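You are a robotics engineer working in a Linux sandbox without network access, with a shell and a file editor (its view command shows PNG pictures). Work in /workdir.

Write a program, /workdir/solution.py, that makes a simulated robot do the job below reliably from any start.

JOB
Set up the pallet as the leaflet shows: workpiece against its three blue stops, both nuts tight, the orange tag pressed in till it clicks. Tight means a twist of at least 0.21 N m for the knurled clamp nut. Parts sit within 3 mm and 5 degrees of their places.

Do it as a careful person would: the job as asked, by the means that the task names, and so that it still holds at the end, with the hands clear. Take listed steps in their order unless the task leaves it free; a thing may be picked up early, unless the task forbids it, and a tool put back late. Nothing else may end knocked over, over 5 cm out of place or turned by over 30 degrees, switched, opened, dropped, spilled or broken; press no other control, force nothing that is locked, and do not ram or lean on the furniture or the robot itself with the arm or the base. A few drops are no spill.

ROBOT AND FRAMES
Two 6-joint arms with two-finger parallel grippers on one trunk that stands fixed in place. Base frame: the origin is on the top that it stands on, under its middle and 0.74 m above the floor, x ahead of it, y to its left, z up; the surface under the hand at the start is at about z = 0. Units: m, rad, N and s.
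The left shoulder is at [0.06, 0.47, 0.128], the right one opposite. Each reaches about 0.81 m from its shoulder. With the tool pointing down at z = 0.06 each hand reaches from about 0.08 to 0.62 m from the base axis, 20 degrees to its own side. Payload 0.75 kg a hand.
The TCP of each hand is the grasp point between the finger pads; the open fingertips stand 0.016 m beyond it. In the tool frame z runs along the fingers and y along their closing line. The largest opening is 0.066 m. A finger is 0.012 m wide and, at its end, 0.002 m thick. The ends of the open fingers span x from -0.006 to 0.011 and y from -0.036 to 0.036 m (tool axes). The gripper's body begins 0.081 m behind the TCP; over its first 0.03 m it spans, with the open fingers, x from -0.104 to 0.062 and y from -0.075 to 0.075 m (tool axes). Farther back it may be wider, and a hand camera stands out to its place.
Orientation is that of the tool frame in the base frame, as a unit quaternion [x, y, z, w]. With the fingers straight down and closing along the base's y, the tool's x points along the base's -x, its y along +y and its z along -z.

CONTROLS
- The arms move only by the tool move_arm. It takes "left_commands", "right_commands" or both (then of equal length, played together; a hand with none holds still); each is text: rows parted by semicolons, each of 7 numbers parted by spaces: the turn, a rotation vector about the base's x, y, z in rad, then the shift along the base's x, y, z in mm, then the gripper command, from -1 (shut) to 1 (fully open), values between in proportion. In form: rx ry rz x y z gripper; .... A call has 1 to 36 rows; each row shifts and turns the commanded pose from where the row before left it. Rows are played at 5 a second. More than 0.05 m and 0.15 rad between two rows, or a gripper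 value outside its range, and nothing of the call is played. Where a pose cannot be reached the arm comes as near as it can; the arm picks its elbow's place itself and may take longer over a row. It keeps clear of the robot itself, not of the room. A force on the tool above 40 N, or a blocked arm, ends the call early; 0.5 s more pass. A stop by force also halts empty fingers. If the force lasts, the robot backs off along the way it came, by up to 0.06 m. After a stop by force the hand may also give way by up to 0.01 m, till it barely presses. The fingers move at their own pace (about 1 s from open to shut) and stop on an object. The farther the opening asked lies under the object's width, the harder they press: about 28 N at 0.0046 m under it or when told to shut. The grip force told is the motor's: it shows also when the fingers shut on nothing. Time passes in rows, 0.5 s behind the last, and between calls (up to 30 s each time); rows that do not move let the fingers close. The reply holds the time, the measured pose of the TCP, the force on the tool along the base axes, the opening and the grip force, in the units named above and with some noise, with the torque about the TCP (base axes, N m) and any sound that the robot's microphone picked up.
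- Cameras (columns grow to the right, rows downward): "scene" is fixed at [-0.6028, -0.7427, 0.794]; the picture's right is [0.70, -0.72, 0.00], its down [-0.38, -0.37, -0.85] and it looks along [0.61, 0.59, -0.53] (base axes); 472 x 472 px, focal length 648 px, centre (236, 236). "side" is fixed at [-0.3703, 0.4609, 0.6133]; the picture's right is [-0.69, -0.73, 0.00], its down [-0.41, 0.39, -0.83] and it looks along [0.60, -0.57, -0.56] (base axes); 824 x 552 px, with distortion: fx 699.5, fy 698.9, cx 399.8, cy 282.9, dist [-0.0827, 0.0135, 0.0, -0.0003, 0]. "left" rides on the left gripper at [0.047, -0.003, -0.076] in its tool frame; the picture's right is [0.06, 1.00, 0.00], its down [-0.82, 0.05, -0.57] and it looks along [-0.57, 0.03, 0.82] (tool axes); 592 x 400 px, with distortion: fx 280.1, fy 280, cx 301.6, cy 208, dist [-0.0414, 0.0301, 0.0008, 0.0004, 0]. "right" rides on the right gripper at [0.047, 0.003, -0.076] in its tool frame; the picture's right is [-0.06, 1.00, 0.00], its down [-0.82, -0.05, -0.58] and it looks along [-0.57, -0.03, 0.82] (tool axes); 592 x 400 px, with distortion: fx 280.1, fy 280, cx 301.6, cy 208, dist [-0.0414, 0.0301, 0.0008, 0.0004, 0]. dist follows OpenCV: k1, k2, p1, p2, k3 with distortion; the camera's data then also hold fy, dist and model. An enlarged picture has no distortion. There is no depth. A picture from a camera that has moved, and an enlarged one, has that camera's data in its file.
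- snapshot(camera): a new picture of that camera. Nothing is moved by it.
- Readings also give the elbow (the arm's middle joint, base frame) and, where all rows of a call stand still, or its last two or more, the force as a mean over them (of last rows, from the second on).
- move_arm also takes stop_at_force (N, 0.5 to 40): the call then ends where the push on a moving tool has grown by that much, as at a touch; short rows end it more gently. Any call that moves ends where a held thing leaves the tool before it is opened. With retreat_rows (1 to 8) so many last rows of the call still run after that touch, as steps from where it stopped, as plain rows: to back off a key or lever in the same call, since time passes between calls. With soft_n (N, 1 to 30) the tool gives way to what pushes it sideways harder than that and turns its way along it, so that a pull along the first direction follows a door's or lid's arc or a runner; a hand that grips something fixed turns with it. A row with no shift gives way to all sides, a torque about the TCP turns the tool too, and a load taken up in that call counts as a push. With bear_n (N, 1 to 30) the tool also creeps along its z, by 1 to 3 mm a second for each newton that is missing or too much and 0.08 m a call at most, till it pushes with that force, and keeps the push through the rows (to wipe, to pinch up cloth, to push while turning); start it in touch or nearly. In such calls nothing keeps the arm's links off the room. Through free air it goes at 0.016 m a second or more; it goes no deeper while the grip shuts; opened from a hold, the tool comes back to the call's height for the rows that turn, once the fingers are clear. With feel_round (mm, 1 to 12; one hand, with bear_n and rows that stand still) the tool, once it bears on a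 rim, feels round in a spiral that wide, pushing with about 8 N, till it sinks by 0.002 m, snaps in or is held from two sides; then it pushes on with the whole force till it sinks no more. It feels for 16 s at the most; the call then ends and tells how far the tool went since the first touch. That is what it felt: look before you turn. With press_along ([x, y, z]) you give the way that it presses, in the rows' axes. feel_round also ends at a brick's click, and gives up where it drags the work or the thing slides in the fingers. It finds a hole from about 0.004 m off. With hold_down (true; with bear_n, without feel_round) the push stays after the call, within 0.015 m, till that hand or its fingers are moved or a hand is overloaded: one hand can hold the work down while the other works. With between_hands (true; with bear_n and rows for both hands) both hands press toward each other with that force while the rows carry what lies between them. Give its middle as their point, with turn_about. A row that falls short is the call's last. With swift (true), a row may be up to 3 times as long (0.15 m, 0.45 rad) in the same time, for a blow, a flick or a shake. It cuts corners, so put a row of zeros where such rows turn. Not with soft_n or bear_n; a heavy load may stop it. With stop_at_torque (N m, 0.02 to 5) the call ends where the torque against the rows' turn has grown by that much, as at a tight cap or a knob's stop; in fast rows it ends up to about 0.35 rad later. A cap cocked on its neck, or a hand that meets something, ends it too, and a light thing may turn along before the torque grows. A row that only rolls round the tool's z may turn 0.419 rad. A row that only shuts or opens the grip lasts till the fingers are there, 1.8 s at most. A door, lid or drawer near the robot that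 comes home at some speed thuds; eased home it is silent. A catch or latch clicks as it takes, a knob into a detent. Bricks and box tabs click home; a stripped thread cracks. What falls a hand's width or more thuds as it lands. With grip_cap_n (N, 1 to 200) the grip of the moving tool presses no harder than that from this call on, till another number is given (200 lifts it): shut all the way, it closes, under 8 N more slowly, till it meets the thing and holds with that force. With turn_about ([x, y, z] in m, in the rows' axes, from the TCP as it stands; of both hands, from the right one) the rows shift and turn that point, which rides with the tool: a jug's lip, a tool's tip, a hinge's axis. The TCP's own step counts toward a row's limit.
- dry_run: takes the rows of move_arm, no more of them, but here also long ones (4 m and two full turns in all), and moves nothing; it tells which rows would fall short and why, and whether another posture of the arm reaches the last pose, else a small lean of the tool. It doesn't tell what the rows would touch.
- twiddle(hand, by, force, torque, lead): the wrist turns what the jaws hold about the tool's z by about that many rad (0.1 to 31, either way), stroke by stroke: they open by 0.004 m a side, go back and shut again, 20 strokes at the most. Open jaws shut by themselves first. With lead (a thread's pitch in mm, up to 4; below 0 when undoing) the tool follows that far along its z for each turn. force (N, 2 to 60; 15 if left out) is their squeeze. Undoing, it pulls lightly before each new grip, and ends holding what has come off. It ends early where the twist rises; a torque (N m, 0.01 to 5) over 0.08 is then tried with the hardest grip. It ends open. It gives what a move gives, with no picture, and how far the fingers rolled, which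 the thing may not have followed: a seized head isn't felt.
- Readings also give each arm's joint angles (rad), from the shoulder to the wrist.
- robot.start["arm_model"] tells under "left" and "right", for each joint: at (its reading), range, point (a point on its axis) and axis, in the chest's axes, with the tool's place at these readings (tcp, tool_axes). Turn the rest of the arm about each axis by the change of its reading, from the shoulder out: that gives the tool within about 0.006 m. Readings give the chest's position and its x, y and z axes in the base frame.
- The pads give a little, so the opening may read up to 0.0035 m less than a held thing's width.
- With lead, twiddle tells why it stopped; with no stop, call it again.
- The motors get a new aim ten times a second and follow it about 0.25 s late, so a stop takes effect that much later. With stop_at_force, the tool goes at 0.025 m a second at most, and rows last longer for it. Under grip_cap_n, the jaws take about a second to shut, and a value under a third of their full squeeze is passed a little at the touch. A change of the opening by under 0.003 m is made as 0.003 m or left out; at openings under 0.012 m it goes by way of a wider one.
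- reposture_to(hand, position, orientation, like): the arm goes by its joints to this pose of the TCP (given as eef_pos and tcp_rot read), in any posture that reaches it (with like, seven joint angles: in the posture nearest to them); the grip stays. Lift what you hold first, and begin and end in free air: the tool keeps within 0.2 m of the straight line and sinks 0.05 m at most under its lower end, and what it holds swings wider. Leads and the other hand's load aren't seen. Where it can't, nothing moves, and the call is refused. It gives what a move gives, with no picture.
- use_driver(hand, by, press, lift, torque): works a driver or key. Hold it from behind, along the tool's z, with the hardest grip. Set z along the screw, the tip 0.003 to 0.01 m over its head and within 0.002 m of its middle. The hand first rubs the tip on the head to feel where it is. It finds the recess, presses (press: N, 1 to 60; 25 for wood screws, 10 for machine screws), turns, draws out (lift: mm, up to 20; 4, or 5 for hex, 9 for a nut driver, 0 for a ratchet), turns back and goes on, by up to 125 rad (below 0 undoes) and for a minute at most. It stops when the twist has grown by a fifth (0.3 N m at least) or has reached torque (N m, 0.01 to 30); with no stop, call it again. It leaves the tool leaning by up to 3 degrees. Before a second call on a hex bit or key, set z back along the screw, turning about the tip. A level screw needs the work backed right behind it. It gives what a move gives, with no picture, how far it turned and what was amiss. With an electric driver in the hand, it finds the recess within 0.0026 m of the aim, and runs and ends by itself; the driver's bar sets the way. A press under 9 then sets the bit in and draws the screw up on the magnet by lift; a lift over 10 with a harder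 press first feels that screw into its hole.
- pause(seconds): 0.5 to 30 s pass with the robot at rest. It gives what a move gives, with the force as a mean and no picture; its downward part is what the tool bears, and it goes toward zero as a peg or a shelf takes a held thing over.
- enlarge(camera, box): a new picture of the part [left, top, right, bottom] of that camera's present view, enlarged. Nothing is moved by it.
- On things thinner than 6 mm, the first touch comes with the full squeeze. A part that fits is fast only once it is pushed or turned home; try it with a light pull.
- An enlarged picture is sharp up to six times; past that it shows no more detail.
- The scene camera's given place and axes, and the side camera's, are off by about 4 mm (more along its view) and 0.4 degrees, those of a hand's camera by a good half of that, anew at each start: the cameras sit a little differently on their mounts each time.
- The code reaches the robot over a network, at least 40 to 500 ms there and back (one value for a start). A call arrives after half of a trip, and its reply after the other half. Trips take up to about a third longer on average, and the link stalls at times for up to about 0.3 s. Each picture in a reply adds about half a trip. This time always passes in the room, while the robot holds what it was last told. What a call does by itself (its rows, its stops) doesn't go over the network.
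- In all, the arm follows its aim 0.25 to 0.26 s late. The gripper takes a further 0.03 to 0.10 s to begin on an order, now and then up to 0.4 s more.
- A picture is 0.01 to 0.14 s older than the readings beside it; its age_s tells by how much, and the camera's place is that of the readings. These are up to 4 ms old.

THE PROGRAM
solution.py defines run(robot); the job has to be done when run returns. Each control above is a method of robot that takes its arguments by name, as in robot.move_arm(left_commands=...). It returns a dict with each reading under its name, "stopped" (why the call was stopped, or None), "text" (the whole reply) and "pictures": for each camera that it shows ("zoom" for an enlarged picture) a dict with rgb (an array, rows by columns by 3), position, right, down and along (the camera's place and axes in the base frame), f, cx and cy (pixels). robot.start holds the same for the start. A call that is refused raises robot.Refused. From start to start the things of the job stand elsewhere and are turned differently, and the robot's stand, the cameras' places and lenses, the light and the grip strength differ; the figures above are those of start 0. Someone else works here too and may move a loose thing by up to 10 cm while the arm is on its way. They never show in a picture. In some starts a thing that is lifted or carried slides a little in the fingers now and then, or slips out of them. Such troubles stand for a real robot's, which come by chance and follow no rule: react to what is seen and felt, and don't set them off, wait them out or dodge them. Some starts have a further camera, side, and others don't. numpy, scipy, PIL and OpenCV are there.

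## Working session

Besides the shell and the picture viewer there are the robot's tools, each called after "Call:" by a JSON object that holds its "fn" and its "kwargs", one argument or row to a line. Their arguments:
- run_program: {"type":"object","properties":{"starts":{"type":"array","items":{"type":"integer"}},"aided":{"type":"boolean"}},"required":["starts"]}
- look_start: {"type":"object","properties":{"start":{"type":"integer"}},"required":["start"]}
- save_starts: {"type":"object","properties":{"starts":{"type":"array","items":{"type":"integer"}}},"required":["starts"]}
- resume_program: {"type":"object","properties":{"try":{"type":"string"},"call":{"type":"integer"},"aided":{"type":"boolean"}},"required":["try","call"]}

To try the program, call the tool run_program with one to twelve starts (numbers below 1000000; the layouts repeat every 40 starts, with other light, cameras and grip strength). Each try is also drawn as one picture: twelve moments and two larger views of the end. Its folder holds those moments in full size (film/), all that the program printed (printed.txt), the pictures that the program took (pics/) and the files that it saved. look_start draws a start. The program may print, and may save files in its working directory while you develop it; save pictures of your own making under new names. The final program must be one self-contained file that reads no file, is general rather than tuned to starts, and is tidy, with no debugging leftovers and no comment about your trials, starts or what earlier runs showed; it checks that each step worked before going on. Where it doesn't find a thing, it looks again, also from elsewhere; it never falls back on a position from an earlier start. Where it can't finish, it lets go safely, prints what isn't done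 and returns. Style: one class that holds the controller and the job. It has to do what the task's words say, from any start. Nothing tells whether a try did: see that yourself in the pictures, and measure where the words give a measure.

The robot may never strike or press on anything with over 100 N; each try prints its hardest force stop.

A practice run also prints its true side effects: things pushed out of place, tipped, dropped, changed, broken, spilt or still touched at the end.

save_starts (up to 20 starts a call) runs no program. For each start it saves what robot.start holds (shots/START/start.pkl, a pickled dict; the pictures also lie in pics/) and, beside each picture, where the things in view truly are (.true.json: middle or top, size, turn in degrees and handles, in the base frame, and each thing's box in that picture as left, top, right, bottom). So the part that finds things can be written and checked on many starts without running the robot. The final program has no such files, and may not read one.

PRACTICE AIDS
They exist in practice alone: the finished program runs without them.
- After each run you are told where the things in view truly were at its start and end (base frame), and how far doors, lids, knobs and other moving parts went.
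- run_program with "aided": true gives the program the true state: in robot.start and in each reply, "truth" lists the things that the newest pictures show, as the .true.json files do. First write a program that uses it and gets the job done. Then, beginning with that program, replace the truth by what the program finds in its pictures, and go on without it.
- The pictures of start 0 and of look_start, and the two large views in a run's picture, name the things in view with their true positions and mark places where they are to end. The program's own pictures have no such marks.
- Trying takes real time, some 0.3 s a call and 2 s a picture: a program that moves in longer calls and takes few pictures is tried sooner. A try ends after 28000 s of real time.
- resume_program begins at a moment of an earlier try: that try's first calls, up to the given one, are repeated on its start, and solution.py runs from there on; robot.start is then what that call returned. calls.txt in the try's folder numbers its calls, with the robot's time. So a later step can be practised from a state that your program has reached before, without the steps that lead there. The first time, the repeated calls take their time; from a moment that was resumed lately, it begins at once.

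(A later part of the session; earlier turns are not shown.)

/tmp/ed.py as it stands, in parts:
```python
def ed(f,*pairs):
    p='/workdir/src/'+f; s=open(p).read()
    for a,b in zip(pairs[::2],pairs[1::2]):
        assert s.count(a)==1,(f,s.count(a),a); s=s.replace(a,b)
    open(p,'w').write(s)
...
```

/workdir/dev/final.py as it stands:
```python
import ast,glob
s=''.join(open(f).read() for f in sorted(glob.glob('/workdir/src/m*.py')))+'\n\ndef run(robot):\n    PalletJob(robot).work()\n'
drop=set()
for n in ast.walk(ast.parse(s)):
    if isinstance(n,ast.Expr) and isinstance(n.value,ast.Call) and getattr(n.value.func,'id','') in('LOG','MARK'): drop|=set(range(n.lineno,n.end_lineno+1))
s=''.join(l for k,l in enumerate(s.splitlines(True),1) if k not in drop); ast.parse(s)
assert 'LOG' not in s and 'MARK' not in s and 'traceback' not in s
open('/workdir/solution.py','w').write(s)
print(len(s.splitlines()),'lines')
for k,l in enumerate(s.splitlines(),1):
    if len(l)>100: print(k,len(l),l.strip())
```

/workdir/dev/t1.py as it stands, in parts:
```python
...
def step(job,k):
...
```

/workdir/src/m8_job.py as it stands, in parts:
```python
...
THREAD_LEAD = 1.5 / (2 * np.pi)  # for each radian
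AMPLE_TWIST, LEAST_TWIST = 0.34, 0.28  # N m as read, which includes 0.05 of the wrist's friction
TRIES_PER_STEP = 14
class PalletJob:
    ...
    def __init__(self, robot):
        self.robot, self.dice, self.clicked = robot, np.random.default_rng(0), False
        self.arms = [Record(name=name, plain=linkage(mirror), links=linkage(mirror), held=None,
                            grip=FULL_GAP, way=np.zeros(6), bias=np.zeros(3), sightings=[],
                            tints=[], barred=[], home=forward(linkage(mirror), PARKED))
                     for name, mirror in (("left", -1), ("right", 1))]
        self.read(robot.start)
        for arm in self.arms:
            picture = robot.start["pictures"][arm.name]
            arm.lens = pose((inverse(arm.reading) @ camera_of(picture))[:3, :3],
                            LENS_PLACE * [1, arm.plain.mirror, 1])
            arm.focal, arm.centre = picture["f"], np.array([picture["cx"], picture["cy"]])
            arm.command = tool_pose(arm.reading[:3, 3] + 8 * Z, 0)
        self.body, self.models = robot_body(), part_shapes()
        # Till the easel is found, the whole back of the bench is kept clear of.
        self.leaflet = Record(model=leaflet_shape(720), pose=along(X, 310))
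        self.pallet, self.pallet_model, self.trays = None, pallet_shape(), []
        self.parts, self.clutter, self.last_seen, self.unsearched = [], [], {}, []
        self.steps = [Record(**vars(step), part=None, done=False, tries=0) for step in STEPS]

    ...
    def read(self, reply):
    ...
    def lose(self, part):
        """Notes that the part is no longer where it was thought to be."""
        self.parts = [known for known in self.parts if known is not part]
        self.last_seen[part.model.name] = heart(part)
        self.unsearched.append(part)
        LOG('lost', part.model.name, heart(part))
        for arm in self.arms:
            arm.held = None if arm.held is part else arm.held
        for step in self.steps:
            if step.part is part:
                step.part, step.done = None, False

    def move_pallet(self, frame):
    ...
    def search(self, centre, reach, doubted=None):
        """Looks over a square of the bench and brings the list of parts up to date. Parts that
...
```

```bash
cd /workdir && python3 - <<'EOF'
import pickle,glob,numpy as np,re
exec(open('/workdir/dev/lib2.py').read())
G={}
for f in sorted(glob.glob('runs/0[34]*_start*/log.pkl')):
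    try: log=pickle.load(open(f,'rb'))['calls']
    except Exception as e: continue
    s=int(re.search(r'start(\d+)',f).group(1))
    for arm in('left','right'):
        g=[r[arm+'_grip_force'] for n,k,r in log if r.get(arm+'_grip_force',0)>10 and r[arm+'_finger_gap']>0.012]
        if len(g)>10: G[s,arm]=round(float(np.median(g)),1)
for arm in('left','right'):
    print(arm,sorted((v,k[0]) for k,v in G.items() if k[1]==arm))
EOF
grep -E "stroke|twist" runs/047_start51/trace.txt | cut -c1-100
```

```text
left [(20.0, 16), (21.0, 48), (22.1, 74), (24.0, 10), (24.0, 17), (24.0, 25), (24.1, 51), (25.0, 21), (25.1, 39), (25.9, 24), (26.9, 18), (27.0, 49), (27.0, 77), (28.0, 0), (28.0, 73), (29.0, 15), (29.0, 26), (29.0, 37), (29.9, 75), (30.0, 9), (30.0, 44), (30.0, 70), (31.0, 3), (31.0, 7), (31.0, 13), (31.0, 40), (31.1, 14), (31.1, 47), (32.0, 1), (32.0, 43), (32.0, 46), (32.9, 42), (32.9, 45), (33.0, 2), (33.0, 4), (33.0, 5), (33.0, 6), (33.0, 8), (33.0, 11), (33.0, 12), (33.0, 19), (33.0, 20), (33.0, 23), (33.0, 27), (33.0, 28), (33.0, 29), (33.0, 30), (33.0, 31), (33.0, 32), (33.0, 33), (33.0, 34), (33.0, 35), (33.0, 36), (33.0, 38), (33.0, 41), (33.0, 50), (33.0, 68), (33.0, 69), (33.0, 71), (33.0, 76), (33.0, 78), (33.0, 79), (33.1, 22), (33.1, 67)]
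right [(20.0, 16), (21.0, 48), (21.9, 74), (23.9, 10), (24.0, 17), (24.0, 25), (24.0, 51), (25.0, 21), (26.0, 24), (27.0, 18), (27.0, 49), (27.0, 77), (27.9, 73), (28.0, 0), (29.0, 15), (29.0, 26), (29.1, 37), (30.0, 9), (30.0, 44), (30.0, 70), (30.0, 75), (30.9, 13), (31.0, 3), (31.0, 14), (31.0, 40), (31.0, 47), (31.2, 7), (31.9, 1), (32.0, 43), (32.1, 46), (32.9, 8), (32.9, 12), (32.9, 19), (32.9, 27), (32.9, 28), (32.9, 34), (32.9, 35), (32.9, 67), (32.9, 71), (33.0, 2), (33.0, 4), (33.0, 5), (33.0, 6), (33.0, 11), (33.0, 20), (33.0, 22), (33.0, 29), (33.0, 31), (33.0, 32), (33.0, 33), (33.0, 36), (33.0, 38), (33.0, 42), (33.0, 45), (33.0, 50), (33.0, 68), (33.0, 69), (33.0, 76), (33.0, 78), (33.0, 79), (33.1, 23), (33.1, 30), (33.1, 41)]
556 t798 stroke right 5.4
626 t906 twist 0.17 -2.073 [-0.38  0.11 -0.09] [0.0, -1.1, 2.2] 27.3
627 t907 twist 0.17 -1.971 [-0.38  0.21 -0.09] [1.5, 0.4, 3.8] 27.3
628 t908 twist 0.28 -1.884 [-0.4   0.21 -0.12] [0.8, -1.4, -0.6] 27.3
629 t909 twist 0.28 -1.778 [-0.29  0.31 -0.11] [2.1, 0.0, -0.6] 27.5
630 t910 twist 0.32 -1.679 [ 0.1   0.3  -0.11] [1.2, 0.2, -0.1] 27.5
631 t912 twist 0.34 -1.578 [0.8  0.31 0.  ] [0.9, -0.4, -0.5] 27.5
632 t913 twist 0.27 -1.475 [ 2.1   0.11 -0.25] [0.9, 0.7, -1.0] 27.9
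633 t914 twist 0.19 -1.378 [ 3.47 -0.81 -0.22] [2.2, -2.0, -0.3] 27.5
634 t915 twist 0.24 -1.278 [ 4.56 -1.83 -0.09] [2.1, -2.7, -0.1] 27.1
635 t916 twist 0.29 -1.175 [ 5.26 -2.54 -0.24] [2.4, -3.1, 3.2] 27.1
636 t918 twist 0.37 -1.079 [ 5.67 -3.64 -0.2 ] [2.1, -5.2, 3.2] 26.4
665 t948 stroke right 5.4
743 t1062 twist 0.1 -2.574 [-0.03 -0.01 -0.25] [-0.1, 0.3, 0.0] 27.5
744 t1063 twist 0.15 -2.475 [-0.13 -0.11 -0.35] [0.2, 0.0, 1.9] 27.3
745 t1064 twist 0.25 -2.381 [-0.13 -0.01 -0.35] [0.4, 0.9, 0.2] 27.5
746 t1065 twist 0.33 -2.286 [ 0.08  0.1  -0.35] [1.1, 2.4, -0.5] 27.5
747 t1067 twist 0.23 -2.179 [ 1.16  0.39 -0.45] [2.1, 2.8, -0.2] 27.7
748 t1068 twist 0.09 -2.073 [ 2.35  0.49 -0.34] [1.7, 1.9, -0.5] 27.7
749 t1069 twist 0.16 -1.977 [ 3.72  0.48 -0.25] [1.9, 2.6, 0.5] 27.3
750 t1070 twist 0.23 -1.877 [ 5.1   0.47 -0.33] [1.2, 1.3, 0.1] 27.1
751 t1072 twist 0.37 -1.78 [6.79 0.06 0.  ] [3.0, -0.8, 0.4] 26.2
755 t1074 stroke right 5.4
762 t1083 twist 0.27 -2.616 [ 0.49  0.81 -0.11] [0.0, -2.1, 0.2] 27.5
763 t1084 twist 0.24 -2.521 [ 1.45  1.49 -0.15] [0.6, -1.1, 0.4] 27.7
764 t1086 twist 0.21 -2.409 [ 2.92  1.98 -0.06] [0.5, -2.6, 0.7] 27.5
765 t1087 twist 0.21 -2.307 [4.31 2.38 0.06] [1.0, 0.4, -1.0] 27.1
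766 t1088 twist 0.24 -2.22 [5.29 2.77 0.15] [1.7, -0.6, -1.0] 26.8
767 t1089 twist 0.5 -2.125 [ 6.85  2.76 -0.05] [2.8, 1.0, 1.9] 26.4
```

```bash
cd /workdir && python3 - <<'EOF'
import re
for s,pat in ((40,"won't go"),(41,'not where'),(45,'not where'),(43,'made out'),(49,'no way to fit')):
    L=open(f'runs/047_start{s}/trace.txt').read().splitlines()
    idx=[i for i,l in enumerate(L) if pat in l and 'trouble' in l]
    print('==',s)
    shown=set()
    for i in idx:
        for k in range(max(0,i-6),min(len(L),i+(9 if s!=49 else 22))):
            if k not in shown and ' CP ' not in L[k] and ' pallet ' not in L[k]: print(re.sub(r'\s+',' ',L[k])[:150]); shown.add(k)
EOF
```

```text
== 40
131 t199 peck rest pad [-0.53 0.93 -1.49] [-0.9, -1.3, 5.2]
132 t201 peck rest pad [-0.25 0.08 -6.7 ] [1.6, -5.4, 2.0]
134 t203 refit rest pad 0.28 0.24 34 [ 1.73 -0.55 0.01 0.05 -0.6 0.02]
134 t203 down [-0.03 0.4 2.63] 0.3661133021410512 [0.0, -1.0, 0.9]
134 t203 trouble carry_out the rest pad won't go in 
137 t207 hold [ 1.34 -0.31 18.45] [ 0.01 -0. -1. ] [0.97 0.77 0.92 0.84 0.68]
137 t207 placing left 1.6 [[ 0. 1. 0.01] [-0. 0.01 -1. ]]
139 t208 hold [ 1.4 -0.35 18.39] [ 0.01 -0. -1. ] [0.95 0.88 0.92 0.87 0.62]
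== 41
318 t452 lost heel post [232.86 288.97 8.9 ]
318 t452 found heel post [233.31 288.74 8.94] [-0.03 1. 0. ] 0.62 0.59
318 t452 choice left 14.8 [[-0. -0.98 0.17] [ 0. 10.49 5.12]] [[ 0.11 0.18 -0.98] [232.56 274.83 19.36]]
321 t466 refit heel post 0.0 -0.95 134 [ 0. -0. 0.62 0.32 0.44 0. ]
321 t466 lost heel post [233.31 288.74 8.94]
321 t466 trouble carry_out the heel post is not where it was 
337 t494 found heel post [319.41 275.21 8.97] [-0.99 0.16 0. ] 0.75 0.45
345 t513 lost heel post [319.41 275.21 8.97]
345 t513 found heel post [319.45 274.97 8.96] [-0.99 0.16 0. ] 0.69 0.51
345 t513 choice left 13.8 [[-0. -1. 0.] [ 0. 11. 11.]] [[ 0.01 0.09 -1. ] [327.19 272.73 19.92]]
349 t528 refit heel post 0.69 0.36 125 [ 0. -0. -0.19 -0.51 0.53 -0.23]
351 t530 refit heel post 0.74 0.37 125 [ 0. 0.02 0.03 0.45 -0.05 0.54]
== 45
348 t660 refit datum ball 0.92 -0.06 76 [-0.21 0.59 -0. -0.15 0.21 -0.33]
348 t660 misfit datum ball [-0.59 -0.2 -0. -0.21 -0.15 -0.33]
348 t660 choice left 2.7 [[ 0. 0. -1. ] [ 0.52 1.93 35. ]] [[ -0. 0. -1. ] [241.68 172.26 56. ]]
352 t672 refit heel post 0.16 0.01 93 [-0. -0.01 0. 2.25 -1.36 -0.05]
352 t672 lost heel post [241.36 174.24 40. ]
352 t672 trouble carry_out the heel post is not where it was 
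366 t703 found heel post [242.35 182.7 40. ] [0. 0. 1.] 0.91 0.43
366 t703 choice left 2.7 [[ 0. 0. -1. ] [ 0.52 1.93 35. ]] [[ -0. -0. -1. ] [241.88 180.76 56. ]]
369 t714 refit heel post 0.95 -0.38 94 [ 0.06 0.07 -0. -0.05 0.1 0.02]
371 t717 refit heel post 0.93 -0.35 98 [ 0.02 0.03 0. -0.21 -0.29 -0.32]
373 t721 grip left heel post 18 16.8 34.0
375 t723 hold [ 1.45 0.2 34.02] [ 0. -0.01 -1. ] [0.9 0.9 0.45 0. 0. ]
821 t1456 refit nut 0.92 0.31 109 [-0.74 -0.62 -0.01 -0.27 0.16 -0.35]
821 t1456 misfit nut [ 0.62 -0.74 -0. -0.15 -0.27 -0.73]
821 t1456 choice right 5.3 [[ 0.33 -0.09 -0.94] [-2.15 0.58 21.46]] [[ 0.06 0.34 -0.94] [148.62 126.37 42.46]]
824 t1466 refit tag 0.23 0.34 173 [0.01 0.01 0. 1.28 2.86 0.06]
824 t1466 lost tag [149.03 128.55 28. ]
824 t1466 trouble carry_out the tag is not where it was 
838 t1496 found tag [151.79 134.83 28. ] [0. 0. 1.] 1.0 0.79
838 t1496 choice right 5.3 [[-0.3 -0.17 -0.94] [ 1.93 1.11 21.46]] [[ -0.08 0.33 -0.94] [152.31 132.67 42.46]]
842 t1512 refit tag 0.82 0.83 177 [ 0.05 0.01 -0.01 0.02 -0.19 -0.87]
844 t1514 refit tag 0.88 0.81 174 [ 0.04 0.02 -0. -0.33 0.02 -0.28]
850 t1524 grip right tag 20 18.3 29.90905621217901
852 t1526 hold [ 6.4 -0.23 22.97] [-0.34 0.01 -0.94] [0.71 0.63 0.53 0. 0. ]
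== 43
240 t341 choice left 5.6 [[ 0.09 -0.33 -0.94] [-0.58 2.15 20.96]] [[ 0.34 0. -0.94] [ 70.1 148.21 32.96]]
243 t349 refit datum ball 0.86 0.55 90 [-0.02 -0.02 0. 0.57 0.29 0.18]
245 t351 refit datum ball 0.85 0.55 92 [ 0.01 -0.03 -0. 0.17 0.01 -0.48]
247 t354 grip left datum ball 16 14.8 32.0
251 t356 hold [ 5.47 0. 19.8 ] [-0.34 -0. -0.94] [0. 0. 0. 0. 0. 0.]
251 t356 trouble carry_out the datum ball is not to be made out in the fingers 
256 t360 hold [ 3.7 -0.08 19.92] [-0.16 0.01 -0.99] [0. 0.51 0. 0. 0. 0. ]
256 t360 handover 22.3 [284.72 -87.77 132.71] [[ -0.25 0.95 0.17] [ 3.15 -11.75 -7.61]]
260 t365 hold [ 3.7 -0.08 19.92] [-0.16 0.01 -0.99] [0. 0. 0. 0. 0. 0.]
260 t365 trouble carry_out the datum ball is not to be made out in the fingers 
264 t367 hold [ 3.7 -0.08 19.92] [-0.16 0.01 -0.99] [0. 0. 0. 0. 0. 0.]
264 t367 putdown [284.6 366.44 29.43] 33.04898981389198
265 t372 !! stopped in row 17 (left hand): the held thing left the tool; the commanded pose is now the measured one
265 t372 trouble recover left arm: stopped in row 17 (left hand): the held thing left the tool; the commanded pose is now the measured one 
265 t372 handover 22.2 [252.89 -89.43 130.86] [[ -0.25 0.95 0.17] [ 3.15 -11.75 -7.61]]
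266 t377 lost datum ball [253.74 -85.33 135.42]
== 49
722 t1185 refit tag 0.51 0.86 158 [ 0.03 0.15 0.53 0.32 -0.01 -0.49]
724 t1189 grip left tag 20 18.4 36.0
726 t1191 hold [ 8.86 0.08 18.81] [-0.8 0.02 -0.6 ] [0.81 0.46 0.54 0. 0. ]
726 t1191 putdown [329.43 244.62 24.38] 43.95331182378846
738 t1222 lost tag [323.85 243.69 11.14]
738 t1222 found tag [322.97 243.26 14.49] [0.81 0.11 0.57] 0.72 0.91
738 t1222 trouble carry_out no way to fit the tag as it was held 
740 t1231 choice left 6.6 [[-0. -0.5 -0.87] [ 0. 4.27 20.89]] [[ -0.42 -0.05 -0.9 ] [331.87 244.35 25.92]]
743 t1236 refit tag 0.44 0.84 182 [-0.03 -0. 0.11 0.86 0.09 -0.35]
743 t1236 lost tag [322.97 243.26 14.49]
743 t1236 trouble carry_out the tag is not where it was 
758 t1266 found tag [322.92 242.91 13.11] [0.86 0.16 0.48] 0.76 0.9
766 t1284 lost tag [322.92 242.91 13.11]
766 t1284 found tag [322.89 243.42 13.28] [0.84 0.19 0.5 ] 0.75 0.9
766 t1284 choice left 7.4 [[-0.13 -0.48 -0.87] [ 1.04 3.88 18.96]] [[ -0.49 -0.11 -0.87] [331.03 245.26 22.74]]
769 t1293 refit tag 0.67 0.88 182 [ 0.12 0.07 -0.47 0.99 0.53 -1.72]
771 t1296 refit tag 0.69 0.91 174 [ 0.08 0.09 -0.32 0.05 0.07 -0.36]
774 t1301 grip left tag 20 18.5 36.0
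776 t1303 hold [ 5.51 0.35 17.98] [-0.53 0. -0.85] [0.81 0.52 0. 0. 0. ]
776 t1303 placing left 2.9 [[ 0.04 0.85 -0.53] [-0.02 -0.53 -0.85]]
778 t1309 hold [ 5.32 0.38 18.08] [-0.52 -0. -0.85] [0.64 0.49 0. 0. 0. ]
```

```bash
cd /workdir && grep -E "choice|grip|found|lost|putdown" runs/047_start45/trace.txt | awk '$1>52 && $1<360' | sed -E 's/ +/ /g' | cut -c1-140; grep -E "refit" runs/047_start45/trace.txt | awk '$1>52 && $1<360' | sed -E 's/ +/ /g' | python3 -c "
import sys,re
for l in sys.stdin:
    v=[float(x) for x in re.findall(r'-?\d+\.?\d*',l.split('[')[1])]
    if abs(v[3])+abs(v[4])>2: print(l.strip())"
```

```text
62 t141 grip left rest pad 20 18.3 28.010344078353953
79 t165 choice left 9.2 [[-0.24 0.24 -0.94] [ 4.11 -4.11 17.12]] [[ -0.08 0.33 -0.94] [ 87.11 249.38 29.12]]
86 t180 grip left rest pad 20 18.3 31.873041454773183
116 t235 lost rest pad [ 44.63 144.57 9.85]
116 t235 found rest pad [ 44.67 144.41 9.79] [-1. 0.08 0. ] 0.86 0.73
116 t235 choice left 17.5 [[-0. -0.98 0.17] [ 0. 12.16 -7.61]] [[ -0.19 -0.19 -0.96] [ 57.94 145.85 21.69]]
123 t252 grip left rest pad 10 8.6 18.399222405050743
134 t272 grip right rest pad 20 18.3 31.438232126570902
159 t312 choice left 2.1 [[ 0. 0. -1. ] [ 1.73 1. 29. ]] [[ 0. 0. -1. ] [ 70.69 106.9 41. ]]
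168 t334 grip left stop pin 16 14.4 32.0
190 t366 choice left 2.2 [[ 0. 0.17 -0.98] [ 0. 0.75 29.24]] [[ 0.04 0.17 -0.98] [195.47 174.99 50.24]]
197 t383 grip left stop pin 16 14.4 32.0
218 t415 choice left 2.4 [[-0. -0. -1. ] [-1.93 -0.52 29. ]] [[ -0. 0. -1. ] [273.34 183.9 41. ]]
225 t430 grip left stop pin 16 14.4 31.997812847875053
246 t457 choice right 4.5 [[ 0.04 0.17 -0.98] [-0.03 -0.11 21.16]] [[ 0.01 0.17 -0.98] [109.97 96.36 33.17]]
255 t478 grip right datum ball 16 14.8 27.887598874444087
282 t531 lost datum ball [204.76 93.19 7.84]
282 t531 found datum ball [204.84 93.3 7.87] [ 0.83 -0.56 0. ] 0.81 0.5
282 t531 choice left inf [[ 0.51 -0.86 -0.08] [-8.12 9.61 11.21]] [[ 0.05 0.21 -0.98] [206.66 86.69 19.63]]
289 t547 grip left datum ball 42.0 23.8 50.2181194710347
290 t549 putdown [339.59 313.75 17.06] 36.43413474914048
302 t581 lost datum ball [338.75 310.36 9.02]
302 t581 found datum ball [337.29 312.97 7.88] [1. 0.1 0. ] 0.74 0.64
302 t581 choice left 14.3 [[ 0.26 -0.97 0. ] [-3.11 11.59 -5.5 ]] [[ 0.01 -0.09 -1. ] [325.74 312.91 19.83]]
309 t598 grip left datum ball 10 8.6 18.95239046167248
326 t628 grip right datum ball 16 14.8 29.366457736538578
348 t660 choice left 2.7 [[ 0. 0. -1. ] [ 0.52 1.93 35. ]] [[ -0. 0. -1. ] [241.68 172.26 56. ]]
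352 t672 lost heel post [241.36 174.24 40. ]
352 t672 refit heel post 0.16 0.01 93 [-0. -0.01 0. 2.25 -1.36 -0.05]
```

```bash
cd /workdir && cat > /tmp/e2.py <<'EOF'
exec(open('/workdir/dev/ed.py').read())
ed('m8_job.py',
'''                step.part, step.done = None, False
''','''                step.part, step.done, step.tries = None, False, step.tries + 1
''',
'''        # Till the easel is found, the whole back of the bench is kept clear of.
''','''        # Till the easel is found, the arms stay clear of the whole back of the bench.
''')
ed('m8_job.py','''N m as read, which includes 0.05 of the wrist's friction''','''N m as read, with up to 0.05 of the wrist's friction''')
EOF
python3 /tmp/e2.py && python3 dev/final.py && python3 - <<'EOF'
import ast,builtins,symtable
src=open('/workdir/solution.py').read()
t=ast.parse(src)
# names used but never defined, and defined but never used
st=symtable.symtable(src,'s','exec')
glob={s.get_name() for s in st.get_symbols() if s.is_assigned() or s.is_imported() or s.is_namespace()}
used=set()
def walk(tb):
    for s in tb.get_symbols():
        if s.is_referenced() and (s.is_global() or tb is st): used.add(s.get_name())
        if tb is not st and s.is_local() and not s.is_referenced() and not s.is_parameter() and not s.is_namespace() and s.get_name()!='_':
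            if not any(s.get_name() in c.get_identifiers() for c in tb.get_children()): print('unused local',tb.get_name(),s.get_name())
        if tb is not st and s.is_parameter() and not s.is_referenced() and not any(s.get_name() in c.get_identifiers() for c in tb.get_children()): print('unused param',tb.get_name(),s.get_name())
    for c in tb.get_children(): walk(c)
walk(st)
print('undefined',[u for u in used if u not in glob and not hasattr(builtins,u)])
print('unused',[g for g in glob if g not in used])
attrs={n.attr for n in ast.walk(t) if isinstance(n,ast.Attribute)}
cls=[n for n in t.body if isinstance(n,ast.ClassDef)][0]
print('unused methods',[f.name for f in cls.body if isinstance(f,ast.FunctionDef) and f.name not in attrs])
EOF
cp solution.py /workdir/dev/final_v1.py; grep -n "#" solution.py | grep -v "# ----"
```

```text
2104 lines
unused param genexpr .0
unused local genexpr sides
unused local slab inward
unused param genexpr .0
unused param genexpr .0
unused local spot_table ring
unused local grasp_table end_on
unused param genexpr .0
unused param leaflet_shape width
unused param distance_to points
unused param votes_for points
unused param views_on point
unused param views_on things
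unused param genexpr .0
unused param genexpr .0
unused param things but
unused param genexpr .0
unused param genexpr .0
unused param genexpr .0
unused local play mark_now
unused param genexpr .0
unused param genexpr .0
unused local refit scale
unused local find_pallet seen
unused param genexpr .0
unused param genexpr .0
unused param rate_places arm
unused param rate_places widths
unused param rate_places part
unused param rate_places spare
unused local meeting hand
unused local meeting things
unused local takeover hand
unused param pinch nudged_aside
unused param stance width
unused param genexpr .0
unused param genexpr .0
unused param genexpr .0
unused param genexpr .0
unused param attempt self
undefined []
unused ['run']
unused methods ['__init__']
20:Mishap = RuntimeError  # something did not go as it was meant to; the step may be tried again
208:CREASE = HIDDEN  # the colour of a line within a face that shows only from close by
387:PALLET_ROWS = ("o.ooo.o", "..S.S..", "..o.o..", ".o.o.o.", "o.o.o.o")  # hole, plug or stud
490:# The leaflet's steps in their order. Each has a part and its place in the pallet's frame, and how
491:# far above that place the part meets its hole or stud, is let go, and then comes to rest.
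506:BESIDE_STOPS = np.array([2.0, -3.0, 0.0])  # where the workpiece is lowered, from its place
524:        BROWN: (255, 302, 0.27)}  # from and to in degrees, and the least saturation
1141:THREAD_LEAD = 1.5 / (2 * np.pi)  # for each radian
1142:AMPLE_TWIST, LEAST_TWIST = 0.34, 0.28  # N m as read, with up to 0.05 of the wrist's friction
1163:        # Till the easel is found, the arms stay clear of the whole back of the bench.
```

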